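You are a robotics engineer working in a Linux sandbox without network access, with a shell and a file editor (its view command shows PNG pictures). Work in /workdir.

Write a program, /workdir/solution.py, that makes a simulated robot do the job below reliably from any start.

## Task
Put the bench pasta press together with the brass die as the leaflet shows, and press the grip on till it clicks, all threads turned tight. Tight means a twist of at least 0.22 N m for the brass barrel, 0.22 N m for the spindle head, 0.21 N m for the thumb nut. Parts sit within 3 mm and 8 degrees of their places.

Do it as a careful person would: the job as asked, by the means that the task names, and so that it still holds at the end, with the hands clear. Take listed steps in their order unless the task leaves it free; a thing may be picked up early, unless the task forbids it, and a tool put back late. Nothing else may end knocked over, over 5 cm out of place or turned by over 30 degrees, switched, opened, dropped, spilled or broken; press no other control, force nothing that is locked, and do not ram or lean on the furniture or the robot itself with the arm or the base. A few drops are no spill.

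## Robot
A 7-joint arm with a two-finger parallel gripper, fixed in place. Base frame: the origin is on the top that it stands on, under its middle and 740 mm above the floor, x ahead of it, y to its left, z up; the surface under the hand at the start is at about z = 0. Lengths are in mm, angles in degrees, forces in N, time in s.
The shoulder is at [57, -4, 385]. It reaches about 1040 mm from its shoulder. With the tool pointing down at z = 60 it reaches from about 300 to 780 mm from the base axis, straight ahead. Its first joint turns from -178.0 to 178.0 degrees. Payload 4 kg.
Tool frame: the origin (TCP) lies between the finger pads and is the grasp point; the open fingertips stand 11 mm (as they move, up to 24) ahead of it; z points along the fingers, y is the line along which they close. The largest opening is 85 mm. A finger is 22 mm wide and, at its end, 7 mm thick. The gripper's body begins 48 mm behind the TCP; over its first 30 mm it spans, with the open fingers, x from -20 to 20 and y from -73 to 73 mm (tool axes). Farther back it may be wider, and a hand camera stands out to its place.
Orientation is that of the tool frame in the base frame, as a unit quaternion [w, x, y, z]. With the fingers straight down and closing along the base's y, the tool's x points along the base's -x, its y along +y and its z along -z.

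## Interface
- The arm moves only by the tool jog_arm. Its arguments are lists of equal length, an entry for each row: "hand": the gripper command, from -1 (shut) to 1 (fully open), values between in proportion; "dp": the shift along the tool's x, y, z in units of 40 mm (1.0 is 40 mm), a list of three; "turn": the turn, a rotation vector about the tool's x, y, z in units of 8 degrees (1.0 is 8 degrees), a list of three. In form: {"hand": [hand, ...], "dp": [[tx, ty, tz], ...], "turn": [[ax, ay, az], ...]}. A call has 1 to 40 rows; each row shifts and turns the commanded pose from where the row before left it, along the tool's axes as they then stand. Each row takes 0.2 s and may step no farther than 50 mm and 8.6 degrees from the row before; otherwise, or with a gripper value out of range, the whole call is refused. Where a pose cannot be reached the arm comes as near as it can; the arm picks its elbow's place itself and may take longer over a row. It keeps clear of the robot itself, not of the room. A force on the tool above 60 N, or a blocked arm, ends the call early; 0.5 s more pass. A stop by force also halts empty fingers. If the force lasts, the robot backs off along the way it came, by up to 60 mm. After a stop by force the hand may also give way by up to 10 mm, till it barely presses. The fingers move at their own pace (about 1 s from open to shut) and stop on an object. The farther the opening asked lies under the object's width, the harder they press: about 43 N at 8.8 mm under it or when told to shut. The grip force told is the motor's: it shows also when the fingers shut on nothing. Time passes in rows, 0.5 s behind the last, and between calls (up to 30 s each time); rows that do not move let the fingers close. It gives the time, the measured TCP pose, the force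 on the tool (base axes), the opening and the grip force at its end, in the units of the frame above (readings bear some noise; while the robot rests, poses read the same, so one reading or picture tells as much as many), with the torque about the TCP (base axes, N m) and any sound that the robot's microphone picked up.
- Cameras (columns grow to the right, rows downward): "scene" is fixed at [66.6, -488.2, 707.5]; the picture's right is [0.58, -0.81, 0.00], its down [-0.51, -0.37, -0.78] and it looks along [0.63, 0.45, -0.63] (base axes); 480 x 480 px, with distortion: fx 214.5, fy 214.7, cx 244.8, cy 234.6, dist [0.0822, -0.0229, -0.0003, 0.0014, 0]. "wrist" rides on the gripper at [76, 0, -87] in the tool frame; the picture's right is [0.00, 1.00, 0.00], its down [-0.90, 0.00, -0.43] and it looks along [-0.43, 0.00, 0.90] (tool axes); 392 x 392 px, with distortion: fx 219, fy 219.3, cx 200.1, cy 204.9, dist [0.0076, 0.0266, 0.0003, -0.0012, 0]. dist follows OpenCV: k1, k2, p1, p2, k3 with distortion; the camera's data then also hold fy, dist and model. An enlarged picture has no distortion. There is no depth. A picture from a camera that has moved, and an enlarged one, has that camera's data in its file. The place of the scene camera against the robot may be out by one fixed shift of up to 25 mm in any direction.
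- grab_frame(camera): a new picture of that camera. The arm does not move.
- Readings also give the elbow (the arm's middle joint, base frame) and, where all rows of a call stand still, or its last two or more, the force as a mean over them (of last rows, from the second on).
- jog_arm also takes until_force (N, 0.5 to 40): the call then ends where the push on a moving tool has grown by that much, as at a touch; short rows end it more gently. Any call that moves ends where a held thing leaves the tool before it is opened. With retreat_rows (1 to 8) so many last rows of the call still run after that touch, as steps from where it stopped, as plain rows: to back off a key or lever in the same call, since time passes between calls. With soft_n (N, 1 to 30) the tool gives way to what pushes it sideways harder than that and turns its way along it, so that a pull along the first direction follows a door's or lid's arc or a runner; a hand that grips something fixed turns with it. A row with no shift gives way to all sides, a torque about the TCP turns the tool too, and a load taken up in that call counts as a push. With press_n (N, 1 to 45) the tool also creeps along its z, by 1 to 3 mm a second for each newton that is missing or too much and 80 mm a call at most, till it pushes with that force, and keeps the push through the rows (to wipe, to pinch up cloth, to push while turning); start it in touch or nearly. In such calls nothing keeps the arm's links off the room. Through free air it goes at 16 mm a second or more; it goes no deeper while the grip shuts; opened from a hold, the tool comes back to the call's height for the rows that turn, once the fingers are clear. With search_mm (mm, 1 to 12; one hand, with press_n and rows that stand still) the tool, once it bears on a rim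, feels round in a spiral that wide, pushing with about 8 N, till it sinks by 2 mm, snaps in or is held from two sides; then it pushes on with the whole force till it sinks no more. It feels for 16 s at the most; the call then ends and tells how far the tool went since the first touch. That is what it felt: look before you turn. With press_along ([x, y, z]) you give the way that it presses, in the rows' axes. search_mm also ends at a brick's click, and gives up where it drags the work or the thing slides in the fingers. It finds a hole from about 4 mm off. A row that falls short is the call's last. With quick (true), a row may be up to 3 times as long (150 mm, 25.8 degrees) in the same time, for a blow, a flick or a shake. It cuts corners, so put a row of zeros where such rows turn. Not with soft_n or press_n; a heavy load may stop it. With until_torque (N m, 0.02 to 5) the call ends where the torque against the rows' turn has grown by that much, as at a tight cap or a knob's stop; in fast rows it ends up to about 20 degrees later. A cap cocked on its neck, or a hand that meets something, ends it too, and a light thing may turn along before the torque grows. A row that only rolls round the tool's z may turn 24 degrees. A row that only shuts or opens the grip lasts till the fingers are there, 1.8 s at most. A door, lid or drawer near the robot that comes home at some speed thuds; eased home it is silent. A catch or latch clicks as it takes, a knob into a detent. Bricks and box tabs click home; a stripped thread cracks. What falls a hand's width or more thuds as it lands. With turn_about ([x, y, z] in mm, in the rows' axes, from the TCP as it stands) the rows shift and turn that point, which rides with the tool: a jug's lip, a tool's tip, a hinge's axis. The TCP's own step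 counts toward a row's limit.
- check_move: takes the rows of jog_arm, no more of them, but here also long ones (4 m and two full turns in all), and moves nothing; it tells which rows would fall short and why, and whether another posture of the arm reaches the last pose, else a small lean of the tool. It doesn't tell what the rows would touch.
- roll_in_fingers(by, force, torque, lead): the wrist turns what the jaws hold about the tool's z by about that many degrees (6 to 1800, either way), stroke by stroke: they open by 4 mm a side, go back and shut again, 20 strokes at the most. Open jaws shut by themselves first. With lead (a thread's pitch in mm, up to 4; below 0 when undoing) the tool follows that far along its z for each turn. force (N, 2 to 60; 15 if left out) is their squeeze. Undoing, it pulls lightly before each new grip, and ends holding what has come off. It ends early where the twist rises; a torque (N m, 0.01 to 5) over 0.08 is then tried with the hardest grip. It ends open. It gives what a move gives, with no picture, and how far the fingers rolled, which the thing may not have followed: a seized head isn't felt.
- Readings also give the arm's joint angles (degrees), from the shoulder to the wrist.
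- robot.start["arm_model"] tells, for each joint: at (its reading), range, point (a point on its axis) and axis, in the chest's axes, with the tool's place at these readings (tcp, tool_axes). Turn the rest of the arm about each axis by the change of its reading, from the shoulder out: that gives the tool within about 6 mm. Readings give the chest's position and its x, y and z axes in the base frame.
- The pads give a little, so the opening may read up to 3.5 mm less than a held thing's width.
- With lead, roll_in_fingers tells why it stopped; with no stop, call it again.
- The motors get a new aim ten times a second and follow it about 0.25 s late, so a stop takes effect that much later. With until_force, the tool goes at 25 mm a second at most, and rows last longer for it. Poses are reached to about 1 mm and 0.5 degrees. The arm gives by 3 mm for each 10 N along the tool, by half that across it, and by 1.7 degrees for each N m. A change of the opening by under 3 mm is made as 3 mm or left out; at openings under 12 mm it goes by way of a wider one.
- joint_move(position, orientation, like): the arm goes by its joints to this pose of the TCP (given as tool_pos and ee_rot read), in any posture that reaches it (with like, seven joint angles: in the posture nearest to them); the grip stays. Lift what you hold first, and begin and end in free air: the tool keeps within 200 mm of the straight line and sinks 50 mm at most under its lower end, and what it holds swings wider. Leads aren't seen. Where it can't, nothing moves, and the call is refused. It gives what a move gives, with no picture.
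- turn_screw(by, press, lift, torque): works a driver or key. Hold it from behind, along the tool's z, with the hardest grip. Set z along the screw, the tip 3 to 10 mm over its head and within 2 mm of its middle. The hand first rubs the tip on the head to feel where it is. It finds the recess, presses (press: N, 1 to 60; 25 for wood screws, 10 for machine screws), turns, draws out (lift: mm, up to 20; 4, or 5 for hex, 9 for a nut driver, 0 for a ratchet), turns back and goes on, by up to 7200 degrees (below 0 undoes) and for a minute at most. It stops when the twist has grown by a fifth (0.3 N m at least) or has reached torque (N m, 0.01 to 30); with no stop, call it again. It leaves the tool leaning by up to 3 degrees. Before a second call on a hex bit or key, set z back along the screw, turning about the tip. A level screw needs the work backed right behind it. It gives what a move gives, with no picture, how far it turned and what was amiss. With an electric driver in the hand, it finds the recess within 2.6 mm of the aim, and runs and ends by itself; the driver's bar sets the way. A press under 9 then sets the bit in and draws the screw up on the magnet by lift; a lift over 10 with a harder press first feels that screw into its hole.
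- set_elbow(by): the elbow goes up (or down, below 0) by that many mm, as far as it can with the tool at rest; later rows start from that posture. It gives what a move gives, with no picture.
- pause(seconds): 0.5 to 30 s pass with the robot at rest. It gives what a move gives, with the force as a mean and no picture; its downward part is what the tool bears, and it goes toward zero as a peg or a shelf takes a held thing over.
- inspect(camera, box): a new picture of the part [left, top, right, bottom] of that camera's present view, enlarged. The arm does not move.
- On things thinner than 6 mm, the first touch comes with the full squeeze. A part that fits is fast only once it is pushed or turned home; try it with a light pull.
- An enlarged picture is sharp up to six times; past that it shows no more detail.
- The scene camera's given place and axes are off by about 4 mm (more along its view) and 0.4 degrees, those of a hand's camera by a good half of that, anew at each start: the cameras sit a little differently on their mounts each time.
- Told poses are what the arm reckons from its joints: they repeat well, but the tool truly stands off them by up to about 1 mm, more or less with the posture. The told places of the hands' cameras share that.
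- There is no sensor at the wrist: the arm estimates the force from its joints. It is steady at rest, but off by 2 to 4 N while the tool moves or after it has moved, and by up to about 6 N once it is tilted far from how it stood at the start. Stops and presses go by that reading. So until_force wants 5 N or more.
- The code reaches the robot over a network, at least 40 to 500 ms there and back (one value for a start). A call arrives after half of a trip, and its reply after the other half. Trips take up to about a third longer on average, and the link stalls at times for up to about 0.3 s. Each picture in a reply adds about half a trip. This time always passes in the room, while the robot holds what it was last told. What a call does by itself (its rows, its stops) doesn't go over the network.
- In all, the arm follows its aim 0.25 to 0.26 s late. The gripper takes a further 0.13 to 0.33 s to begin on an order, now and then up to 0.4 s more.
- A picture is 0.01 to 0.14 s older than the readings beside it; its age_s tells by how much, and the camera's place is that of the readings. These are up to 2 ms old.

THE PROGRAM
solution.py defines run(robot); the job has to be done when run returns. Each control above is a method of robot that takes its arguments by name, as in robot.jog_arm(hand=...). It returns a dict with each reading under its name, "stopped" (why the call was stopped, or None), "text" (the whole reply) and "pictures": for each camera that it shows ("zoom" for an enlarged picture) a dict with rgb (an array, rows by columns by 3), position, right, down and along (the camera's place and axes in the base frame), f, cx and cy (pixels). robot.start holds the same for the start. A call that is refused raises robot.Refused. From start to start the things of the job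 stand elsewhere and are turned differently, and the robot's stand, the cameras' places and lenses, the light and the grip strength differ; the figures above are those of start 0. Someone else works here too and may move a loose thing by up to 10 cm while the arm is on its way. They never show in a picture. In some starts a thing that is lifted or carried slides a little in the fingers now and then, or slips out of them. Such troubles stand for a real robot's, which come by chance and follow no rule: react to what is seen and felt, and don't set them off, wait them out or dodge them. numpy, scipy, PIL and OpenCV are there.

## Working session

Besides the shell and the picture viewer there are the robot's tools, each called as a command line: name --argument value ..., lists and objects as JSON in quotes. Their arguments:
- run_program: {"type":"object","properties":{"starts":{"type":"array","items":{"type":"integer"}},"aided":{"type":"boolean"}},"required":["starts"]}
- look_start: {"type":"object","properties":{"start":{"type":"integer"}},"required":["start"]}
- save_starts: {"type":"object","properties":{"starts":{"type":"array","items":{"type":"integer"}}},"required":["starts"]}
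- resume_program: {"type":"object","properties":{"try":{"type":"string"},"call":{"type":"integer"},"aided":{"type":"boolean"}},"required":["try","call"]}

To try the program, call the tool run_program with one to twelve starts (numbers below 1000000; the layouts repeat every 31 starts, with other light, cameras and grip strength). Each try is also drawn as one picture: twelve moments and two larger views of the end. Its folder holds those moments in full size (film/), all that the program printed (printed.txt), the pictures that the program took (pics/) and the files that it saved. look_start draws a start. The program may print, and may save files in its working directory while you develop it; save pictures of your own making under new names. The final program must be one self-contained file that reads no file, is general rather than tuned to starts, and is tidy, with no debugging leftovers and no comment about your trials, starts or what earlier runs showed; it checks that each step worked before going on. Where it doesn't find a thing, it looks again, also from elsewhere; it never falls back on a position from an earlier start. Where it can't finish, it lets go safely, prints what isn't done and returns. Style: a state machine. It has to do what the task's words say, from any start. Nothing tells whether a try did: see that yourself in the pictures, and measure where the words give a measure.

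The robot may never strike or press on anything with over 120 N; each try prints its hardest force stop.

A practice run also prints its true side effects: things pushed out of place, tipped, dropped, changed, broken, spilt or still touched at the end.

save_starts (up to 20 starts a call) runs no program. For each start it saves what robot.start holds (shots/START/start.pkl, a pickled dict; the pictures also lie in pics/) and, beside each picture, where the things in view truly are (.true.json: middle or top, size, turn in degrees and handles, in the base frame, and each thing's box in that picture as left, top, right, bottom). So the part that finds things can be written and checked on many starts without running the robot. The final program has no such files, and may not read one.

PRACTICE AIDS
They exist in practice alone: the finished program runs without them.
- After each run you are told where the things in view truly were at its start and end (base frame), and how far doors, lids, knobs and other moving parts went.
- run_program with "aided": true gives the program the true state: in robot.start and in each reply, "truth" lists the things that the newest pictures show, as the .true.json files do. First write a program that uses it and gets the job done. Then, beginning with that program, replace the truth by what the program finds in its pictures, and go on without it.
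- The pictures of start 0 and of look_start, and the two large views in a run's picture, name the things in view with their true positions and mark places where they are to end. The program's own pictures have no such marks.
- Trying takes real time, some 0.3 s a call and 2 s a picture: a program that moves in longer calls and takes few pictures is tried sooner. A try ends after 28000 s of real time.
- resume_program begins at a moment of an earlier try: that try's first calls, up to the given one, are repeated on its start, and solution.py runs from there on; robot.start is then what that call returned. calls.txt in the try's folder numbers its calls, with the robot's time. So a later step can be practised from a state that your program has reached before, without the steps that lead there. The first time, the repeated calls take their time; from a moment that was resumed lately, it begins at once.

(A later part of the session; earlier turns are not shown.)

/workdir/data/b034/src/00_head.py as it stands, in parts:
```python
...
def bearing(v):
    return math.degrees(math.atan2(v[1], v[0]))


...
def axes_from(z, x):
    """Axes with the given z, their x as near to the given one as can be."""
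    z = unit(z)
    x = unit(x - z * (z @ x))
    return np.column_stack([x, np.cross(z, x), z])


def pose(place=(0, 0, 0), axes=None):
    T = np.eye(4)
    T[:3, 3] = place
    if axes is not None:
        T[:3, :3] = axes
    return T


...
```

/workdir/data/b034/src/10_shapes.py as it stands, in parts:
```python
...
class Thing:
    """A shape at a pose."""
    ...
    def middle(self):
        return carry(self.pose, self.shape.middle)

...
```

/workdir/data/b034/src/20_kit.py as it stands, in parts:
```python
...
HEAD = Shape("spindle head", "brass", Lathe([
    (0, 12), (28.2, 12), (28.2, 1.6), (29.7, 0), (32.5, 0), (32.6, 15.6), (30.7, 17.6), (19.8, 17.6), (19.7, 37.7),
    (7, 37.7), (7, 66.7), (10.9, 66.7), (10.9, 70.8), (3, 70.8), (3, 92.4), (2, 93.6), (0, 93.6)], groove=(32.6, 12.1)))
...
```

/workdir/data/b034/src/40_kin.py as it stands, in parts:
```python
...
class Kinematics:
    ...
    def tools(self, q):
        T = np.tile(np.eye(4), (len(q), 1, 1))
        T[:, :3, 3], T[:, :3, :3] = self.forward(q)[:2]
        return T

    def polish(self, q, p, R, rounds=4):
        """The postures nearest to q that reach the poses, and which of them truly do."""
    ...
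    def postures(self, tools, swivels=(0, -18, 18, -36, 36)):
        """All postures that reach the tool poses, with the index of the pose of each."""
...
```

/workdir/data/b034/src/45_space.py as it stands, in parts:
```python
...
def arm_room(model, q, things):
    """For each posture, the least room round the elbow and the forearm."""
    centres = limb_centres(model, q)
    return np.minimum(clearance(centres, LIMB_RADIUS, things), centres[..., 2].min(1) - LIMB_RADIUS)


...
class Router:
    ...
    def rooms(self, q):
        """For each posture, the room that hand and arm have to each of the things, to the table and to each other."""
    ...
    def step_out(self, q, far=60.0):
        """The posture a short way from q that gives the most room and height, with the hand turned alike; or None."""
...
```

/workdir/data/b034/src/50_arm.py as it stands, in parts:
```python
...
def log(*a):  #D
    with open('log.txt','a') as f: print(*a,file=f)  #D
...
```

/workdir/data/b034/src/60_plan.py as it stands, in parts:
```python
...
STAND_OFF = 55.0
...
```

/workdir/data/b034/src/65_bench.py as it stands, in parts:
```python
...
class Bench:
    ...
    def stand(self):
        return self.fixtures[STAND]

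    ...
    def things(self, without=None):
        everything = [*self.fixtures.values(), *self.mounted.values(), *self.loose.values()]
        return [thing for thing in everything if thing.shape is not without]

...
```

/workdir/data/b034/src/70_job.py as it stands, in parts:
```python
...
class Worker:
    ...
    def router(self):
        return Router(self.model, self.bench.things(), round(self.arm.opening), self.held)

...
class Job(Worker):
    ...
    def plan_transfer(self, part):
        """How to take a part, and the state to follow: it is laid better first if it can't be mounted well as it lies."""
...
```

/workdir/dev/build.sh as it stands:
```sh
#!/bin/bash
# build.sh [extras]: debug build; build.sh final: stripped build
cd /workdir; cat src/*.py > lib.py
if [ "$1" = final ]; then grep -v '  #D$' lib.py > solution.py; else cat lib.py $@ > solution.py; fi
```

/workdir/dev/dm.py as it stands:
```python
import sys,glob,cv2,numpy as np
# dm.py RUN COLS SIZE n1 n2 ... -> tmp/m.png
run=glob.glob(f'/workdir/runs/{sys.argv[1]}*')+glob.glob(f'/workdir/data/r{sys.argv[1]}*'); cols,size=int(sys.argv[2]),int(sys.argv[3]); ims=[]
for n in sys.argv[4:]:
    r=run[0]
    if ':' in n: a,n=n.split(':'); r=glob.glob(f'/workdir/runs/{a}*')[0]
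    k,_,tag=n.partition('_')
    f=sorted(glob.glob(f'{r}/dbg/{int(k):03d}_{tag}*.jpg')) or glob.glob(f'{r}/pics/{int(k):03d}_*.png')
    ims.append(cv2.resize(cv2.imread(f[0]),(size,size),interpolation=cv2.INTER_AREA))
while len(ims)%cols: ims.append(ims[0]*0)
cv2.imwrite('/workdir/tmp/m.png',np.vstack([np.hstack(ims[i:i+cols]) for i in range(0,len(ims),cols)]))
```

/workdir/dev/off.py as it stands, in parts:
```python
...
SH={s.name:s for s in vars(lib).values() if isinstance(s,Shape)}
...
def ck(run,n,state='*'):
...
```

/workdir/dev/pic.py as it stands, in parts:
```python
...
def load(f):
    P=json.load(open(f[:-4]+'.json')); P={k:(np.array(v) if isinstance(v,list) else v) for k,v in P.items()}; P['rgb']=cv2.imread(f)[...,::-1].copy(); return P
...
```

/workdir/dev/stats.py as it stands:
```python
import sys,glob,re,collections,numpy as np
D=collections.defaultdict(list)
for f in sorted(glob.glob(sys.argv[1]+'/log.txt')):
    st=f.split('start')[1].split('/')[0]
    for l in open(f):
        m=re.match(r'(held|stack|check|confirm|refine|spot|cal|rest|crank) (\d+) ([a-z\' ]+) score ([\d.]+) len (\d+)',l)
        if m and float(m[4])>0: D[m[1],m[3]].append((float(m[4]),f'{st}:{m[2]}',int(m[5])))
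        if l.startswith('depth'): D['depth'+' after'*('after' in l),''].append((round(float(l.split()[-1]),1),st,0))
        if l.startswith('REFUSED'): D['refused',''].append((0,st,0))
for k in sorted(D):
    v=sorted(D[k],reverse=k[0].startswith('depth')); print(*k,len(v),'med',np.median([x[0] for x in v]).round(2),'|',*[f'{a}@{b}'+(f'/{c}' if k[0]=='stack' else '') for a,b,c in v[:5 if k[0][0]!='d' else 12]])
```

```bash
cd /workdir; dev/build.sh; cat > tmp/r1.py <<'E'
import sys; sys.path[:0]=['/workdir/dev']
from off import *
for n in (273,282):
    j=ck('034_start76',n,'TAKE'); b=j.bench; part=b.loose[HEAD]; part=Thing(HEAD,pose(part.place,axes_from(part.axis,Z)))
    tr,then=j.plan_transfer(part); r=tr.take
    print(n,then,tr.cost,r.posture,j.arm.joints,r.tool[:3,3],r.tool[:3,2])
    j.arm.reading['opening']=r.opening
    R=j.router(); names=['self']+[t.shape.name for t in R.things]+['table']
    tool=r.tool@pose(-Z*STAND_OFF)
    alike,good=j.model.polish(r.posture[None],tool[None,:3,3],tool[None,:3,:3],6)
    q=np.vstack([alike[good],j.model.postures(tool)[0]])
    costs=np.where(arm_room(j.model,q,b.things())>5,np.abs(q-r.posture).max(1),np.inf)
    for k in np.argsort(costs)[:4]:
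        print(' goal',q[k],costs[k],{nm:round(v) for nm,v in zip(names+names[1:],R.rooms(q[k][None])[0]) if v<29})
        ch=[q[k]]
        for _ in range(5):
            s=R.step_out(ch[-1])
            if s is None: print('   none'); break
            ch.append(s); print('   ',s,j.model.tools(s[None])[0][:3,3],R.rooms(s[None]).min())
    ch=[j.arm.joints]
    for _ in range(5):
        s=R.step_out(ch[-1])
        if s is None: print('   none'); break
        ch.append(s); print(' out  ',s,j.model.tools(s[None])[0][:3,3],R.rooms(s[None]).min())
print(b.stand.pose, [ (t.shape.name,t.middle) for t in b.things()])
E
python tmp/r1.py
```

```text
273 State.MOUNT 5.218415198719371 [162.6  61.4  20.1 105.3  48.1  22.9  17.3] [ 91.5  64.   -3.8  85.9 -38.9  56.9 145.9] [-238.8  381.9   37. ] [ 0.3  0.5 -0.8]
 goal [164.3  54.7  16.7 106.7  45.5  29.8  19.8] 6.948204319544015 {"robot's mount": 23, 'walls': 23}
    [165.4  45.9  16.3 112.2  45.   33.1  21.7] [-234.9  335.7  136. ] 30.0
    [166.2  36.8  15.2 116.2  43.6  38.3  24.7] [-215.9  316.7  189.7] 27.75079790249471
    [164.7  29.   12.8 113.6  40.1  47.2  32.2] [-215.9  316.7  249.7] 24.47345758127888
    [162.3  25.8  11.3 105.2  36.4  56.1  41.1] [-234.9  335.7  303.4] 13.164766856011482
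    [161.9  20.9  10.5  99.7  34.3  64.8  47.3] [-234.9  335.7  363.4] 4.96265143119944
 goal [153.1  53.8   0.  106.2  62.   39.8   7. ] inf {"robot's mount": -7}
    [155.9  47.3   0.8 116.2  63.5  38.3   1.9] [-217.5  318.3  113.2] 2.8303263256892848
    [156.6  39.2  -3.2 117.8  56.6  44.8   7.6] [-217.5  291.4  166.9] -4.628990388205509
    [158.9  31.8  -4.7 125.6  54.7  46.1   5.6] [-181.1  255.1  197.8] 8.40274548374542
    [155.1  26.3  -7.1 118.5  47.9  54.   18.6] [-200.1  274.   251.4] -7.578846446644079
    [154.8  17.6  -9.5 118.7  42.6  60.9  24.7] [-181.1  255.1  305.1] 6.392356318853224
 goal [167.7  55.5  21.9 106.8  38.3  27.2  25.9] inf {'walls': 4}
    [166.3  47.1  19.9 107.2  37.5  34.2  30.8] [-253.9  354.7  142.4] 30.0
    [165.2  39.4  18.  106.   36.   41.9  36.3] [-253.9  354.7  202.4] 25.215538734790485
    [166.6  31.   17.7 108.6  35.5  47.7  38.8] [-234.9  335.7  256. ] 30.0
    [166.7  28.1  16.  100.1  32.3  58.1  44.6] [-261.7  335.7  309.7] 28.42822215445426
    [164.8  27.1  15.4  90.3  30.2  66.7  51.8] [-280.7  354.7  363.4] 22.898156171833847
 goal [138.7  56.7 -21.6 105.6  75.5  54.8  -1. ] inf {"robot's mount": -45}
    [139.5  49.6 -25.  108.3  69.5  58.5   2. ] [-253.9  327.8  136. ] -37.16239123230858
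    [137.6  49.4 -26.2  98.1  65.   63.1  13.6] [-290.2  364.2  166.9] -43.22529337382127
    [136.2  46.3 -28.2  91.   60.5  68.7  23.2] [-309.2  383.2  220.6] -55.86333517330547
    [136.2  48.7 -28.6  78.2  58.6  74.4  32.8] [-345.6  419.6  251.4] -49.232865407648305
    [137.4  52.5 -28.5  63.   57.6  80.7  42.5] [-382.   455.9  282.3] -41.43069473256155
 out   [ 91.9  57.1  -3.2  87.4 -37.8  61.4 142.4] [-147.9  435.4  121.5] 30.0
 out   [ 92.2  50.7  -2.6  87.3 -36.7  66.8 138.3] [-147.9  435.4  181.5] 30.0
 out   [ 92.5  44.9  -2.1  85.6 -35.6  72.9 133.9] [-147.9  435.4  241.5] 30.0
 out   [ 92.7  40.1  -1.8  82.4 -34.8  79.6 129.2] [-147.9  435.4  301.5] 30.0
 out   [ 92.8  36.1  -1.7  77.5 -34.4  86.8 124.2] [-147.9  435.4  361.5] 30.0
282 State.MOUNT 5.304511846838862 [162.6  61.   41.7 114.1 -89.6  21.  163. ] [ 91.6  64.1  -3.7  85.9 -38.9  57.  145.7] [-228.2  390.2   38. ] [ 0.   0.3 -0.9]
 goal [167.2  54.   46.3 117.1 -75.5  22.6 150.8] 14.11929311094336 {'walls': 10}
    [168.   48.9  54.3 116.5 -64.2  28.9 145.5] [-209.5  392.   143.9] 18.939671396211452
    [168.7  44.4  62.1 114.2 -54.9  35.8 142. ] [-190.5  410.9  197.5] 28.453132321394264
    [168.8  40.3  68.6 110.3 -47.3  43.  139.7] [-171.6  429.9  251.2] 30.0
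    [167.7  38.8  72.8 101.6 -41.6  52.1 135.9] [-171.6  456.7  304.9] 30.0
    [166.9  38.5  75.2  91.  -38.1  61.9 130.7] [-190.5  475.7  358.5] 27.809319181918084
 goal [167.2  53.9  46.2 117.1 -75.5  22.5 150.8] 14.159392524349897 {'walls': 11}
    [168.   48.8  54.3 116.5 -64.1  28.8 145.4] [-209.5  392.   143.9] 19.08148805972189
    [168.7  44.4  62.  114.2 -54.9  35.8 142. ] [-190.5  410.9  197.5] 28.569088078651816
    [168.8  40.3  68.6 110.3 -47.2  43.  139.7] [-171.6  429.9  251.2] 30.0
    [167.7  38.8  72.8 101.6 -41.6  52.1 135.9] [-171.6  456.7  304.9] 30.0
    [166.9  38.4  75.2  91.  -38.   61.9 130.7] [-190.5  475.7  358.5] 27.77202046082384
 goal [167.3  54.   46.4 117.  104.7 -22.7 -29.5] 194.31068096760958 {'walls': 10}
    [162.8  47.   46.7 123.5 103.2 -20.7 -19.2] [-177.   373.   121.1] 23.08242081649007
    [165.9  43.7  56.7 118.3 121.1 -29.8 -33.3] [-177.   399.8  174.7] 30.0
    [167.5  41.6  64.7 111.6 130.6 -39.4 -39.9] [-177.   426.7  228.4] 30.0
    [167.   39.8  69.7 103.5 136.9 -48.6 -44.1] [-177.   453.5  282.1] 29.692381524225155
    [167.   39.3  72.9  93.3 141.2 -58.4 -49.5] [-196.   472.5  335.7] 28.766397882165336
 goal [153.5  47.1  24.8 116.6 -32.9   7.9 112.8] inf {"robot's mount": -5}
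    [164.9  41.9  36.1 115.9 -31.5  18.3 108.9] [-247.5  354.   143.9] 26.276188017551362
    [166.4  38.   43.2 110.6 -27.   28.3 108.3] [-247.5  380.8  197.5] 27.78094661302029
    [166.3  34.9  47.8 103.9 -23.   38.  107.8] [-247.5  407.7  251.2] 26.565679117360574
    [166.8  33.9  50.8  94.2 -20.3  48.7 105.4] [-266.4  426.7  304.9] 28.108883444248363
    [168.6  33.1  52.8  84.7 -18.1  59.  101.7] [-293.3  426.7  358.5] 30.0
 out   [ 92.   57.2  -3.1  87.4 -37.8  61.5 142.2] [-148.   434.2  120.7] 30.0
 out   [ 92.3  50.8  -2.5  87.3 -36.7  66.8 138.1] [-148.   434.2  180.7] 30.0
 out   [ 92.6  45.   -2.   85.7 -35.6  72.9 133.7] [-148.   434.2  240.7] 30.0
 out   [ 92.8  40.1  -1.7  82.5 -34.8  79.6 129. ] [-148.   434.2  300.7] 30.0
 out   [ 92.9  36.2  -1.6  77.7 -34.4  86.9 124.1] [-148.   434.2  360.7] 30.0
[[  0.7  -0.7  -0.   64. ]
 [  0.7   0.7  -0.  488.6]
 [  0.   -0.    1.    0. ]
 [  0.    0.    0.    1. ]] [("robot's mount", array([  0. ,  37.5, 550. ])), ('stand', array([ 34.8, 517.9,  50. ])), ('walls', array([ 64. , 488.6, 700. ])), ('leaflet', array([-87.8, 709.1, 133.9])), ('brass die', array([ 64. , 488.6, 103. ])), ('brass barrel', array([ 64. , 488.6, 138. ])), ('piston', array([ 64. , 488.6, 133. ])), ('wooden grip', array([410.7, 720.4,  12.8])), ('blue die', array([-63., 235.,   9.])), ('crank arm', array([244.3, 436.3,  14. ])), ('thumb nut', array([337.2, 611.4,   9.5])), ('spindle head', array([-257.3,  371.9,   19.2]))]
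```

```bash
cd /workdir; cat > tmp/r2.py <<'E'
import sys; sys.path[:0]=['/workdir/dev']
from off import *
import re
W=pickle.load(open('/workdir/data/worlds.pkl','rb'))
sh=np.array([57,-4])
for k,w in W.items():
    b={n:round(bearing(np.r_[Thing(SH[n],p).middle[:2]-sh,0])) for n,p in w.items() if n not in('leaflet',)}
    print(k,b['stand'],min(b.values()),max(b.values()),end=' | ')
print()
for f in sorted(glob.glob('/workdir/data/b03*/03*/log.txt')):
    js=[eval(m) for m in re.findall(r'(\[-?\d+, -?\d+, -?\d+, -?\d+, -?\d+, -?\d+, -?\d+\]) \{',open(f).read())]
    js=np.array(js); print(f.split('/')[-2][4:],js[:,0].min(),js[:,0].max(),end=' | ')
E
python tmp/r2.py; grep -v '^>>' data/b034/034_start84/log.txt | cut -c1-200 | sed -n '/===== LOCATE 3/,$p' | grep -v '^spot\|^rest?\|REFUSED' | head -120
```

```text
0 6 -24 53 | 1 46 14 78 | 2 42 15 85 | 3 38 9 79 | 4 -4 -34 47 | 5 46 13 87 | 6 51 14 97 | 7 6 -25 32 | 8 46 6 74 | 9 46 8 74 | 10 46 12 93 | 11 -55 -88 -18 | 15 46 14 95 | 18 15 4 73 | 19 41 18 81 | 20 7 -29 78 | 26 46 9 69 | 
start31 -78 82 | start33 -52 76 | start34 -17 75 | start35 -89 68 | start36 -12 97 | start37 -23 97 | start38 -31 79 | start39 -31 95 | start40 -52 82 | start41 2 92 | start42 -143 28 | start49 2 76 | start43 -48 55 | start44 -74 91 | start45 24 98 | start46 -23 96 | start47 -49 100 | start48 -86 59 | start50 -34 94 | start51 -66 97 | start52 -113 34 | start53 -28 97 | start54 -96 53 | start55 -104 60 | start56 -77 81 | start57 -38 98 | start58 -12 85 | start59 -34 95 | start60 -48 50 | start61 -10 83 | start62 -80 71 | start66 -72 69 | start67 -7 94 | start76 -10 98 | start83 -111 38 | start84 -41 102 | ===== LOCATE 3 t 446.4 call 139
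refine 144 spindle head score 0.61 len 1910 [343.  270.   19.2] 111
refine 146 spindle head score 0.61 len 1910 [343.  270.   19.2] 111
===== TAKE 3 t 463.7 call 146
plan MOUNT 3.3 w 39 open 61.0 lean 61 pitch 50 [ 8.  -0.  43.3] 1.1 0.0
confirm 154 spindle head score 0.66 len 775 [ 0.6  1.2 -1.5] [0.9 0.1 0. ] 0.49
held 159 spindle head score 0.71 len 718 ([0.64, 0.71, 0.71, 0.71, 0.71], 5) [2.4 0.3] [282.8 283.   70.6]
===== MOUNT 3 t 499.6 call 159
SETBACK the arm was stopped on its way: the held thing left the tool; the commanded pose is now the measured one
===== RECOVER 3 t 503.1 call 160
===== CHECK 3 t 508.2 call 162
check 169 piston score 0.54 len 384 [-0.3 -0.  -1.2] 0.0 -0.0
===== SURVEY 3 t 525.2 call 169
===== LOCATE 3 t 553.9 call 181
refine 186 spindle head score 0.56 len 2080 [295.2 216.7  19.2] 111
refine 190 spindle head score 0.56 len 2080 [295.2 216.7  19.2] 111
===== TAKE 3 t 570.2 call 190
plan MOUNT 2.4 w 39 open 61.0 lean 63 pitch 50 [ 7.8 -2.1 43.3] 1.1 0.0
confirm 194 spindle head score 0.72 len 950 [-0.5  0.7 -1.3] [ 0.  -0.2  0. ] 0.65
SETBACK the spindle head did not come away
===== RECOVER 3 t 589.4 call 198
===== CHECK 3 t 594.4 call 200
check 204 piston score 0.5 len 386 [-0.4 -0.2 -1.2] 0.1 -0.0
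===== SURVEY 3 t 605.9 call 204
===== LOCATE 3 t 634.2 call 216
refine 220 spindle head score 0.48 len 2075 [288.2 224.7  19.2] 111
refine 224 spindle head score 0.48 len 2075 [288.2 224.7  19.2] 111
===== TAKE 3 t 650.5 call 224
plan MOUNT 2.5 w 39 open 61.0 lean 63 pitch 50 [ 7.8 -2.1 43.3] 1.1 0.0
confirm 228 spindle head score 0.74 len 936 [ 0.2  0.5 -1.5] [ 0.7 -0.5  0. ] 0.64
held 233 spindle head score 0.69 len 738 ([0.62, 0.68, 0.69, 0.68, 0.69], 5) [1.9 0.1] [284.4 268.7 103.9]
===== MOUNT 3 t 671.4 call 233
held 238 spindle head score 0.7 len 747 ([0.69, 0.7, 0.7, 0.7, 0.7], 5) [0.8 0.2] [389.  301.  197.7]
stack 238 piston score 0.81 len 291 [ 0.1  0.1 -0.8]
off 0.9 0.2
depth 0.836308127627035
held 241 spindle head score 0.69 len 741 ([0.68, 0.69, 0.69, 0.69, 0.69], 5) [0.7 0.4] [390.5 300.  179.6]
===== CHECK 4 t 693.6 call 243
check 246 spindle head score 0.78 len 975 [ 0.6 -0.3 -0.7] 0.0 -0.0
stack 247 spindle head score 0.78 len 311 [ 0.   0.6 -0. ]
square [[26, -13], [17, 5], [9, 8], [49, 47], [78, 55], [78, 55], [77, 55], [77, 55], [76, 56]] stand -0.2
===== FASTEN 4 t 697.7 call 247
preset 50.763553023534925
stack 250 spindle head score 0.79 len 936 [ 0.3 -0.4 -0.2]
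===== CHECK 4 t 879.9 call 282
check 284 spindle head score 0.79 len 984 [ 0.6 -0.3 -0.6] 0.1 -0.0
stack 285 spindle head score 0.79 len 310 [ 0.2  0.6 -0. ]
square [[12, -3], [17, 4], [8, 13], [82, 52], [82, 52], [82, 53], [82, 53], [82, 53], [82, 53]] stand -0.2
===== LOCATE 4 t 882.6 call 285
refine 291 crank arm score 0.79 len 1159 [553.5 396.7  14. ] 0
refine 293 crank arm score 0.79 len 1159 [553.5 396.7  14. ] 0
===== TAKE 4 t 895.0 call 293
plan MOUNT 1.6 w 24 open 46.0 lean 0 pitch 0 [18.   0.  26.9] 1.2 0.0
confirm 296 crank arm score 0.95 len 461 [ 0.2 -0.5 -0.7] [ 0.3 -0.4  0. ] 0.96
held 301 crank arm score 0.95 len 374 ([0.95, 0.95, 0.95, 0.96, 0.95], 5) [0.8 0.6] [524.  366.3  69.9]
===== MOUNT 4 t 915.8 call 301
held 304 crank arm score 0.88 len 230 ([0.88, 0.89, 0.89, 0.89, 0.89], 5) [0.5 0.7] [388.6 300.3 278.9]
stack 304 spindle head score 0.65 len 274 [-0.1  0.2 -0.2]
off 0.8 0.6
depth -0.5095512239966808
held 307 crank arm score 0.93 len 364 ([0.93, 0.93, 0.93, 0.93, 0.93], 5) [0.4 0.2] [389.5 300.9 244. ]
===== CHECK 5 t 935.4 call 309
check 311 crank arm score 0.87 len 607 [-0.1  0.1  1.1] 8.1 0.9
===== LOCATE 5 t 938.1 call 311
refine 322 thumb nut score 0.81 len 349 [433.6 258.9   9.5] 0
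refine 326 thumb nut score 0.81 len 349 [433.6 258.9   9.5] 0
===== TAKE 5 t 974.4 call 326
plan MOUNT 2.1 w 27.6 open 49.6 lean 30 pitch 30 [ 3.2 -0.9 29.3] 1.4 0.0
confirm 330 thumb nut score 0.8 len 189 [-1.4 -0.  -1. ] [-0.1 -0.3  0. ] 0.79
held 335 thumb nut score 0.81 len 123 ([0.81, 0.81, 0.81, 0.81, 0.81], 5) [0.8 0.3] [459.9 274.5  62.5]
===== MOUNT 5 t 1000.6 call 335
SETBACK the arm was stopped on its way: the held thing left the tool; the commanded pose is now the measured one
===== RECOVER 5 t 1005.7 call 337
===== CHECK 5 t 1010.6 call 339
check 341 crank arm score 0.91 len 596 [-0.6  0.5  0.5] 9.1 -0.4
===== SURVEY 5 t 1012.7 call 341
===== LOCATE 5 t 1057.3 call 364
refine 368 thumb nut score 0.8 len 513 [725.5 -40.5   9.5] 180
refine 370 thumb nut score 0.8 len 513 [725.5 -40.5   9.5] 180
===== TAKE 5 t 1068.5 call 370
plan MOUNT 6.6 w 27.6 open 49.6 lean 60 pitch 120 [  6.8 -11.8  -4.3] 1.8 0.0
confirm 376 thumb nut score 0.8 len 254 [ 0.3  0.  -1.6] [-0.2 -0.8 -0. ] 0.73
held 381 thumb nut score 0.9 len 203 ([0.84, 0.9, 0.9, 0.88, 0.89], 5) [1.9 0.5] [725.7 -40.1  87.2]
===== MOUNT 5 t 1093.4 call 381
held 389 thumb nut score 0.6 len 86 ([0.56, 0.57, 0.6, 0.6, 0.56], 5) [1.5 1.1] [389.5 300.8 278. ]
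stack 389 crank arm score 0.39 len 368 [ 0.4 -0.   0.3]
off 1.2 1.2
depth 11.373593649125326
depth after search 6.715313220616849
held 393 thumb nut score 0.54 len 103 ([0.5, 0.51, 0.51, 0.53, 0.51], 70) [0.6 2.9] [385.2 305.  266.9]
SETBACK the thumb nut did not go on
===== RECOVER 5 t 1137.0 call 394
===== MOUNT 5 t 1142.1 call 396
held 398 thumb nut score 0.59 len 92 ([0.58, 0.58, 0.58, 0.59, 0.58], 5) [0.5 0.7] [390.2 300.4 278.8]
stack 398 crank arm score 0.59 len 359 [ 0.1  0.2 -0.5]
off 0.6 0.6
depth 12.0561501181582
depth after search 5.029179197549013
held 402 thumb nut score 0.47 len 132 ([0.45, 0.47, 0.45, 0.44, 0.47], 70) [0.2 0.2] [380.5 306.6 264.4]
SETBACK the thumb nut did not go on
===== RECOVER 5 t 1166.6 call 403
===== PARK 5 t 1169.6 call 404
held 410 thumb nut score 0.79 len 193 ([0.79, 0.78, 0.78, 0.77, 0.79], 5) [0.4 0.4] [528.6  29.6  60.5]
===== LOCATE 5 t 1191.6 call 414
refine 418 thumb nut score 0.7 len 484 [525.8  21.5  13.8] 90
refine 420 thumb nut score 0.7 len 484 [525.8  21.5  13.8] 90
===== TAKE 5 t 1200.0 call 420
plan MOUNT 2.3 w 27.6 open 49.6 lean 50 pitch 40 [12.  -0.  22.8] 1.4 0.0
confirm 425 thumb nut score 0.88 len 195 [ 0.1  0.  -0.5] [ 0.1 -0.2  0. ] 0.9
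held 430 thumb nut score 0.93 len 138 ([0.92, 0.93, 0.93, 0.92, 0.52], 5) [1.4 0.3] [525.7  30.7  82.4]
===== MOUNT 5 t 1223.8 call 430
held 434 thumb nut score 0.91 len 135 ([0.91, 0.9, 0.9, 0.9, 0.9], 5) [0.6 0.2] [389.7 300.4 279. ]
stack 434 crank arm score 0.61 len 632 [ 1.1 -0.6  0.7]
off 1.1 0.2
depth 0.9543557002872376
held 437 thumb nut score 0.89 len 134 ([0.88, 0.89, 0.89, 0.89, 0.56], 5) [1.1 0.1] [389.9 300.3 260.2]
===== CHECK 6 t 1245.4 call 439
check 441 thumb nut score 0.94 len 172 [ 0.3 -0.2 -0.3] 0.8 0.0
===== FASTEN 6 t 1247.8 call 441
stack 444 thumb nut score 0.88 len 169 [ 0.7 -0.3 -0.1]
```

```bash
cd /workdir; ls start0/pics shots/0 shots/0/pics 2>/dev/null; python - <<'E'
import json,glob
for f in glob.glob('/workdir/shots/0/pics/*scene*.true.json'):
    print(json.dumps(json.load(open(f)))[:3000])
E
cat tmp/y.py; grep -n "def reseat" -A28 tmp/src_ctx6/70_job.py
```

```text
shots/0:
pics
start.pkl

shots/0/pics:
000_scene.json
000_scene.png
000_scene.true.json
000_wrist.json
000_wrist.png
000_wrist.true.json

start0/pics:
000_scene.json
000_scene.png
000_wrist.json
000_wrist.png
{"time_s": 0.0, "things": [{"name": "brass die", "centre": [373.0, -124.0, 9.0], "size": [53.0, 53.0, 18.0], "yaw": -12.0, "tilt": 0, "foot_top_z": [0.0, 18.0], "box": [205, 295, 220, 309]}, {"name": "piston", "centre": [317.0, 188.0, 21.0], "size": [47.0, 47.0, 42.0], "yaw": -28.0, "tilt": 0, "foot_top_z": [0.0, 42.0], "box": [140, 267, 154, 280]}, {"name": "crank arm", "centre": [700.0, -289.0, 14.0], "size": [116.0, 24.0, 28.0], "yaw": 49.0, "tilt": 0, "foot_top_z": [0.0, 28.0], "box": [284, 257, 301, 280]}, {"name": "brass barrel", "centre": [257.0, 31.0, 33.0], "size": [72.0, 72.0, 96.0], "yaw": 158.0, "tilt": 97, "foot_top_z": [-9.0, 75.0], "box": [140, 284, 175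, 315]}, {"name": "spindle head", "centre": [777.0, -35.0, 19.0], "size": [65.0, 65.0, 92.0], "yaw": 13.0, "tilt": 111, "foot_top_z": [-28.0, 66.0], "box": [244, 231, 257, 244]}, {"name": "thumb nut", "centre": [520.0, -112.0, 10.0], "size": [28.0, 28.0, 19.0], "yaw": 83.0, "tilt": 0, "foot_top_z": [0.0, 19.0], "box": [231, 272, 238, 279]}, {"name": "wooden grip", "centre": [663.0, -211.0, 13.0], "size": [27.0, 27.0, 52.0], "yaw": 138.0, "tilt": 86, "foot_top_z": [-2.0, 28.0], "box": [266, 261, 278, 268]}, {"name": "leaflet", "centre": [531.0, 257.0, 133.0], "size": [420.0, 193.0, 265.0], "yaw": -29.0, "tilt": 0, "foot_top_z": [0.0, 265.0], "box": [106, 179, 223, 269]}, {"name": "crank rest", "centre": [500.0, -196.0, 6.0], "size": [68.0, 48.0, 12.0], "yaw": -45.0, "tilt": 0, "foot_top_z": [0.0, 12.0], "box": [239, 282, 258, 296]}]}
import sys,re; sys.path[:0]=['/workdir/dev']
from off import *
for run in sorted(glob.glob('data/b034/034*/log.txt')):
    L=open(run).read().split('\n'); ks=[k for k,l in enumerate(L) if l.startswith('preset')]
    if not ks: continue
    m=Kinematics(pickle.load(open(run[:-7]+'dbg/000_ck_FIND_STAND.pkl','rb'))['start']); k=ks[0]
    sq=lambda l:max(eval(l[7:l.index(' stand')]))[1]
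    before=sq([l for l in L[:k] if l.startswith('square')][-1]); after=[sq(l) for l in L[k:] if l.startswith('square')]
    i=next(i for i in range(k,len(L)) if "until_force': 12" in L[i]); q=eval(re.findall(r'\[[-\d, ]+\]',L[i])[-1])
    yaw=bearing(m.tools(np.array([q],float))[0][:3,1]); pre=float(L[k].split()[1]); lift=L[i+2]
    print(run[10:21],'rel',round(wrap(yaw-before,90)),'preset',round(pre),'lifted' if "14" in lift[:40] and float(re.findall(r'\[([^\]]+)\]',lift)[0].split(',')[2])>229 else 'NOT','err',after and round(wrap(after[0]-before-pre,90)),'diff',after and wrap(after[0]-before,90), re.findall(r'\] (\S+ \S+) \[',L[i+1])[-1])
179:    def reseat(self, part, grasp, angle):
180-        """Lifts a part just off its thread, turns it by an angle and sets it down again; gives the tool's new pose."""
181-        arm, hold = self.arm, STEP_OF[part.shape].thread.hold
182-        turned = grasp @ pose(axes=turn(Z, -angle))
183-        arm.set_opening(hold.width - 12)
184-        if not arm.glide(pose(Z * 5) @ grasp, 10, until_force=14):
185-            arm.glide(pose(Z * 5) @ turned)
186-            arm.glide(pose(-Z * 1.5) @ turned, 10, until_force=8)
187-            grasp = turned
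188-        arm.set_opening(hold.width + 16)
189-        return grasp
190-
191-    def screw(self, part, preset=0.0):
192-        """Turns a threaded part, first set anew by an angle, till the twist has stopped two strokes in a row."""
193-        arm, step = self.arm, STEP_OF[part.shape]
194-        thread = step.thread
195-        grasp = self.surround(part, STROKE - preset)
196-        if abs(preset) > 4:
197-            grasp = self.reseat(part, grasp, preset)
198-        posture, lowest, stops = arm.joints, step.home + thread.hold.tool[2, 3], 0
199-        for _ in range(math.ceil((step.rest - step.home) / thread.lead * 360 / STROKE) + 8):
200-            stops = stops + 1 if arm.stroke(STROKE, lead=thread.lead, torque=thread.torque) else 0
201-            if stops == 2:
202-                break
203-            grasp[2, 3] = np.clip(arm.tool[2, 3], lowest, max(lowest, grasp[2, 3]))
204-            arm.rewind(grasp, posture)
205-        arm.glide(pose(Z * (part.shape.height + 55 - thread.hold.tool[2, 3])) @ arm.aim)
206-        return stops == 2
207-
```

View /workdir/start0/pics/000_scene.png

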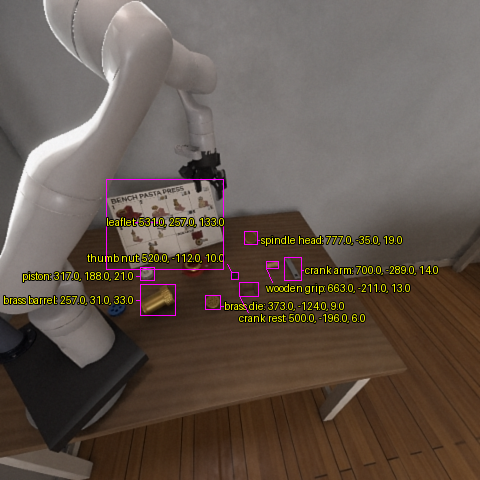

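```bash
cd /workdir; grep '^>> \(38[6-9]\|39[0-9]\|40[0-3]\|19[4-9]\) ' data/b034/034_start84/log.txt | cut -c1-330; echo; grep '^>> \(7[3-9]\) ' data/b034/034_start60/log.txt | cut -c1-300; python dev/dm.py 034_start84 4 330 389_held 393_held 398_held 402_held
```

```text
>> 195 jog_arm {} 1 582.2 [307.8, 185.8, 45.6] [-1.2, 1.4, 2.3] 0.02 61.6 [-34, 81, -27, 116, -34, 35, 148] {}
>> 196 jog_arm {'until_force': 10} 8 584.9 [296.6, 218.4, 27.8] [-0.3, 1.7, 2.9] 0.1 61.6 [-32, 86, -30, 116, -36, 28, 150] {}
>> 197 jog_arm {} 3 587.2 [296.6, 218.4, 27.9] [-0.6, 1.8, 3.1] 0.09 40.0 [-32, 86, -30, 116, -36, 28, 150] {}
>> 198 jog_arm {'until_force': 18} 6 589.4 [296.1, 217.8, 61.3] [-0.9, 2.8, 2.2] 0.0 22.0 [-33, 81, -32, 120, -36, 28, 148] {'stopped': 'stopped in row 3: the held thing left the tool; the commanded pose is now the measured one'}
>> 199 pause {'seconds': 2} 0 592.4 [296.1, 217.8, 61.3] [-1.3, 2.8, 1.6] 0.02 26.6 [-33, 81, -32, 120, -36, 28, 148] {}
>> 386 joint_move {} 0 1110.4 [376.5, 341.8, 379.6] [-0.2, 2.0, 1.5] -0.2 27.7 [94, 70, 16, 108, 79, 106, 7] {}
>> 387 joint_move {} 0 1112.0 [357.8, 323.1, 325.9] [-1.4, 1.8, 1.7] -0.23 27.7 [96, 78, 16, 107, 73, 104, 1] {}
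>> 388 joint_move {} 0 1113.6 [376.7, 303.2, 272.8] [-2.0, 1.2, 1.7] -0.04 27.7 [94, 85, 16, 104, 72, 102, -4] {}
>> 390 jog_arm {'until_force': 10} 2 1116.2 [376.8, 304.0, 267.8] [-4.4, 2.6, 5.5] 0.0 27.7 [96, 87, 19, 104, 71, 100, -3] {}
>> 391 jog_arm {'until_force': 8} 6 1118.1 [376.6, 304.1, 265.8] [-4.6, 1.8, 4.5] 0.04 27.7 [96, 87, 19, 103, 71, 100, -3] {'stopped': 'stopped in row 4: the force on the tool changed by as much as was asked; the commanded pose now lies on the ro'}
>> 392 jog_arm {'press_n': 11, 'search_mm': 3} 4 1131.5 [372.2, 307.5, 260.9] [-2.0, 2.1, 2.6] -0.09 27.7 [96, 88, 18, 102, 70, 101, -3] {'stopped': 'stopped in row 4: it sank and bears again, or is held from two sides; the commanded pose is now the measured o', 'the tool went since the first touch': '[-4.3, 3.4, -3.8]'}
>> 394 jog_arm {} 3 1137.0 [372.4, 307.6, 272.9] [-1.6, 0.9, 0.7] -0.16 27.7 [96, 87, 19, 103, 71, 101, -3] {}
>> 395 pause {'seconds': 2} 0 1140.0 [372.3, 307.6, 272.7] [-1.6, 0.9, 0.6] -0.15 27.7 [96, 87, 19, 103, 71, 101, -3] {}
>> 396 jog_arm {} 5 1142.1 [345.1, 307.4, 326.9] [-1.1, 1.0, 0.5] -0.12 27.7 [102, 80, 22, 110, 69, 98, 0] {}
>> 397 joint_move {} 0 1143.8 [376.6, 303.1, 273.3] [0.2, 1.3, 1.4] -0.18 27.4 [94, 83, 15, 106, 73, 101, -3] {}
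>> 399 jog_arm {'until_force': 10} 2 1146.2 [376.0, 303.9, 266.8] [-1.7, 1.7, 5.3] -0.05 27.4 [96, 85, 18, 104, 71, 98, -2] {}
>> 400 jog_arm {'until_force': 8} 6 1148.0 [375.7, 303.8, 266.0] [-2.0, 1.2, 4.3] -0.08 27.4 [96, 86, 18, 104, 71, 98, -2] {'stopped': 'stopped in row 4: the force on the tool changed by as much as was asked; the commanded pose now lies on the ro'}
>> 401 jog_arm {'press_n': 11, 'search_mm': 3} 4 1161.2 [367.0, 308.3, 258.6] [-0.7, 0.3, 4.3] -0.14 27.4 [98, 88, 18, 105, 72, 99, -6] {'stopped': 'stopped in row 4: it sank and bears again, or is held from two sides; the commanded pose is now the measured o', 'the tool went since the first touch': '[-8.8, 4.5, -6.8]'}
>> 403 jog_arm {} 3 1166.6 [366.9, 308.9, 272.0] [-0.7, 0.8, 0.8] -0.08 27.4 [98, 86, 18, 107, 72, 99, -6] {}

>> 74 jog_arm {} 1 141.0 [612.4, -342.2, 73.6] [1.2, -0.1, -0.6] 0.05 77.9 [-5, 63, 22, 86, 41, 22, -104] {}
>> 75 jog_arm {'until_force': 10} 8 143.3 [617.0, -365.6, 43.2] [0.4, 0.9, 0.6] 0.12 77.9 [-7, 68, 22, 82, 40, 20, -103] {}
>> 76 jog_arm {} 3 145.1 [617.2, -365.3, 43.1] [1.0, 0.9, 0.3] 0.1 54.4 [-7, 68, 22, 82, 40, 20, -103] {}
>> 77 jog_arm {'until_force': 18} 6 147.2 [617.0, -365.4, 81.6] [0.3, -1.6, -2.3] 0.15 42.8 [-8, 63, 20, 83, 40, 23, -100] {'stopped': 'stopped in row 4: the held thing left the tool; the commanded pose is now the measured one'}
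>> 78 pause {'seconds': 2} 0 149.9 [616.8, -365.2, 81.4] [-0.2, -1.1, -2.4] 0.19 42.8 [-8, 63, 20, 83, 40, 23, -100] {}
>> 79 jog_arm {} 3 151.7 [616.8, -365.2, 81.3] [-0.1, -1.2, -2.5] 0.18 66.1 [-8, 63, 20, 83, 40, 23, -100] {}
```

View /workdir/tmp/m.png

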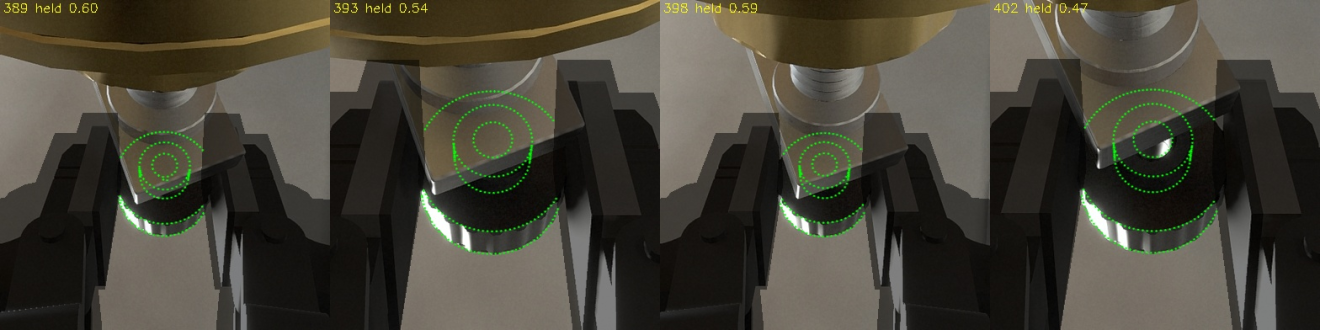

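```bash
cd /workdir; cat > tmp/r3.py <<'E'
import glob,re,collections
names=['die','barrel','piston','head','crank','nut','grip']
T=collections.defaultdict(collections.Counter)
for f in sorted(glob.glob('/workdir/data/b03[34]/03*/log.txt')):
    L=[l for l in open(f).read().split('\n') if not l.startswith('>>')]
    n=0
    for i,l in enumerate(L):
        if l.startswith('===== TAKE'): n=int(l.split()[2])
        if l.startswith('plan MOUNT'):
            w=l.split(); pitch=int(w[w.index('pitch')+1]); out='?'
            for m in L[i+1:]:
                if m.startswith('SETBACK'): out=m[8:60]; break
                if m.startswith('===== CHECK'): out='ok'; break
                if m.startswith('===== PARK'): out='park'; break
            if 'left the tool' in out or 'stopped on its' in out: out='slip'
            T[(names[n],w[4],pitch)][out]+=1
for k in sorted(T): print(k,dict(T[k]))
E
python tmp/r3.py; python dev/stats.py 'data/b034/*'
```

```text
('barrel', '54.8', 20) {'ok': 1}
('barrel', '54.8', 30) {'ok': 1}
('barrel', '54.8', 40) {'ok': 2}
('barrel', '54.8', 60) {'ok': 6, 'the brass barrel has left the fingers': 1, 'slip': 1, 'the brass barrel did not come away': 1}
('barrel', '54.8', 70) {'ok': 9, 'slip': 1}
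('barrel', '54.8', 80) {'slip': 1, 'ok': 1}
('barrel', '54.8', 90) {'ok': 1}
('barrel', '54.8', 100) {'ok': 2}
('crank', '24', 0) {'ok': 19, 'the crank arm has left the fingers': 2, 'the crank arm has been moved': 1}
('die', '53', 0) {'ok': 9, 'the brass die has been moved': 1}
('die', '53', 10) {'ok': 11, 'slip': 1, 'the brass die has been moved': 1}
('die', '53', 20) {'ok': 4, 'the fingers did not get hold of the brass die': 1}
('grip', '26.5', 40) {'ok': 4, 'slip': 1}
('grip', '26.5', 50) {'ok': 1}
('grip', '26.5', 60) {'ok': 5, 'the wooden grip has been moved': 1}
('grip', '26.5', 70) {'ok': 2}
('grip', '26.5', 80) {'ok': 4, 'slip': 1}
('grip', '26.5', 90) {'ok': 3}
('head', '39', 50) {'ok': 2, 'slip': 1, 'the spindle head did not come away': 1}
('head', '39', 60) {'ok': 7}
('head', '39', 70) {'ok': 6}
('head', '39', 80) {'ok': 2}
('head', '64.8', 80) {'ok': 1, 'there is no free way to the spindle head': 6}
('head', '64.8', 90) {'ok': 1}
('head', '64.8', 100) {'ok': 1, 'there is no free way to the spindle head': 6}
('head', '64.8', 110) {'park': 1}
('nut', '27.6', 0) {'ok': 12, 'the fingers did not get hold of the thumb nut': 1}
('nut', '27.6', 10) {'ok': 2}
('nut', '27.6', 20) {'ok': 4}
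('nut', '27.6', 30) {'slip': 1}
('nut', '27.6', 40) {'ok': 1}
('nut', '27.6', 120) {'the thumb nut did not go on': 1}
('piston', '18', 0) {'ok': 1}
('piston', '18', 10) {'ok': 9}
('piston', '18', 40) {'ok': 13}
cal stand 12 med 0.66 | 0.58@60:12 0.58@76:30 0.6@66:12 0.61@61:30 0.64@59:12
check brass barrel 24 med 0.83 | 0.74@76:114 0.74@76:154 0.76@61:124 0.77@57:97 0.78@61:156
check brass die 14 med 0.92 | 0.86@61:90 0.87@84:54 0.89@56:86 0.9@58:54 0.9@59:86
check crank arm 12 med 0.86 | 0.77@57:280 0.79@61:290 0.8@83:299 0.84@58:249 0.85@62:256
check piston 15 med 0.61 | 0.45@76:225 0.46@76:182 0.48@57:170 0.5@84:204 0.53@84:139
check spindle head 22 med 0.76 | 0.68@61:216 0.68@61:261 0.72@57:253 0.72@62:227 0.73@60:313
check thumb nut 24 med 0.92 | 0.71@61:387 0.72@60:446 0.73@60:468 0.78@61:316 0.79@66:300
check wooden grip 22 med 0.88 | 0.65@57:387 0.67@62:382 0.69@57:407 0.72@66:375 0.78@56:410
confirm brass barrel 14 med 0.78 | 0.7@76:97 0.74@61:106 0.74@66:67 0.75@57:79 0.77@58:65
confirm brass die 14 med 0.9 | 0.02@57:39 0.7@76:66 0.79@62:39 0.84@57:52 0.87@56:44
confirm crank arm 15 med 0.88 | 0.12@67:229 0.73@66:230 0.84@61:274 0.84@83:263 0.85@66:253
confirm piston 12 med 0.86 | 0.7@76:166 0.75@66:134 0.8@56:168 0.81@61:166 0.84@60:188
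confirm spindle head 18 med 0.72 | 0.62@66:163 0.64@76:254 0.66@57:204 0.66@84:154 0.68@57:182
confirm thumb nut 13 med 0.84 | 0.63@61:301 0.72@66:284 0.8@57:291 0.8@84:330 0.8@84:376
confirm wooden grip 14 med 0.93 | 0.05@58:338 0.85@58:349 0.86@59:393 0.88@60:486 0.9@56:372
crank crank arm 13 med 0.89 | 0.74@61:388 0.83@83:383 0.86@60:447 0.86@60:469 0.88@66:347
depth  82 med -0.1 | 13.0@83 12.1@84 11.4@84 7.1@61 3.7@57 3.7@56 1.8@57 1.4@76 1.3@67 1.2@66 1.2@58 1.2@58
depth after  6 med -0.55 | 6.7@84 5.0@84 -0.2@61 -0.9@57 -1.2@56 -2.7@83
held brass barrel 38 med 0.74 | 0.62@76:107 0.63@84:74 0.64@76:102 0.65@76:110 0.66@58:75
held brass die 37 med 0.94 | 0.84@67:46 0.84@76:78 0.86@67:49 0.88@57:63 0.89@66:50
held crank arm 40 med 0.9 | 0.84@66:265 0.85@66:262 0.86@58:245 0.86@61:279 0.87@57:276
held piston 36 med 0.8 | 0.56@76:178 0.59@84:135 0.62@66:145 0.65@61:178 0.68@60:200
held spindle head 43 med 0.72 | 0.6@57:187 0.6@61:211 0.6@66:176 0.61@57:190 0.61@58:174
held thumb nut 40 med 0.81 | 0.47@84:402 0.54@84:393 0.59@84:398 0.6@84:389 0.61@66:293
held wooden grip 37 med 0.86 | 0.66@61:408 0.73@57:373 0.75@57:377 0.76@59:436 0.77@66:365
refine brass barrel 28 med 0.72 | 0.62@60:105 0.62@60:107 0.67@76:91 0.67@76:93 0.69@57:73
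refine brass die 30 med 0.85 | 0.64@67:33 0.64@67:35 0.66@59:43 0.66@59:45 0.75@83:33
refine crank arm 30 med 0.79 | 0.71@66:248 0.71@66:250 0.72@61:269 0.72@61:271 0.73@56:268
refine piston 24 med 0.76 | 0.6@60:183 0.6@60:185 0.64@57:148 0.64@57:150 0.65@66:129
refine spindle head 62 med 0.52 | 0.46@76:203 0.46@76:205 0.48@84:220 0.48@84:224 0.49@76:189
refine thumb nut 26 med 0.7 | 0.58@66:275 0.58@66:279 0.58@67:261 0.58@67:265 0.65@61:296
refine wooden grip 28 med 0.73 | 0.56@60:481 0.56@60:483 0.62@62:338 0.62@62:340 0.64@59:417
refused  77 med 0.0 | 0@59 0@59 0@59 0@59 0@59
spot blue die 14 med 0.74 | 0.57@61:96 0.64@58:32 0.64@66:59 0.66@61:51 0.68@67:31
spot brass barrel 21 med 0.75 | 0.58@61:64 0.69@66:58 0.7@61:49 0.71@57:71 0.72@56:89
spot brass die 17 med 0.69 | 0.62@57:30 0.64@60:32 0.65@62:30 0.65@83:31 0.66@84:30
spot crank arm 17 med 0.84 | 0.65@76:187 0.65@76:201 0.66@66:223 0.7@66:246 0.71@56:265
spot piston 19 med 0.75 | 0.66@56:91 0.66@61:159 0.69@76:87 0.73@60:181 0.73@66:57
spot spindle head 37 med 0.57 | 0.44@83:179 0.45@76:200 0.5@76:186 0.52@57:174 0.52@61:188
spot thumb nut 22 med 0.87 | 0.74@84:417 0.8@57:284 0.81@84:367 0.82@66:274 0.83@83:180
spot wooden grip 26 med 0.88 | 0.71@61:391 0.73@59:104 0.73@61:267 0.8@84:494 0.81@60:480
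stack brass barrel 23 med 0.86 | 0.75@76:175/453 0.76@83:147/433 0.8@61:175/274 0.81@59:189/279 0.82@66:142/435
stack brass die 12 med 0.68 | 0.17@76:107/91 0.21@66:75/70 0.34@58:75/118 0.35@67:74/69 0.6@60:122/1167
stack crank arm 26 med 0.76 | 0.39@84:389/368 0.59@84:398/359 0.6@61:309/705 0.61@84:434/632 0.65@67:282/484
stack piston 10 med 0.77 | 0.58@60:255/123 0.66@62:178/99 0.72@67:166/401 0.73@58:171/412 0.74@66:173/413
stack spindle head 45 med 0.75 | 0.6@66:262/735 0.64@62:249/259 0.65@57:273/727 0.65@84:304/274 0.66@61:282/719
stack stand 12 med 0.66 | 0.51@76:75/613 0.56@57:60/635 0.56@66:47/570 0.64@56:79/660 0.66@62:47/615
stack thumb nut 22 med 0.87 | 0.68@62:374/171 0.69@61:428/169 0.71@57:399/169 0.71@60:514/169 0.77@57:311/170
stack wooden grip 10 med 0.81 | 0.7@66:378/182 0.74@57:390/186 0.76@61:419/182 0.77@60:505/180 0.8@62:365/180
```

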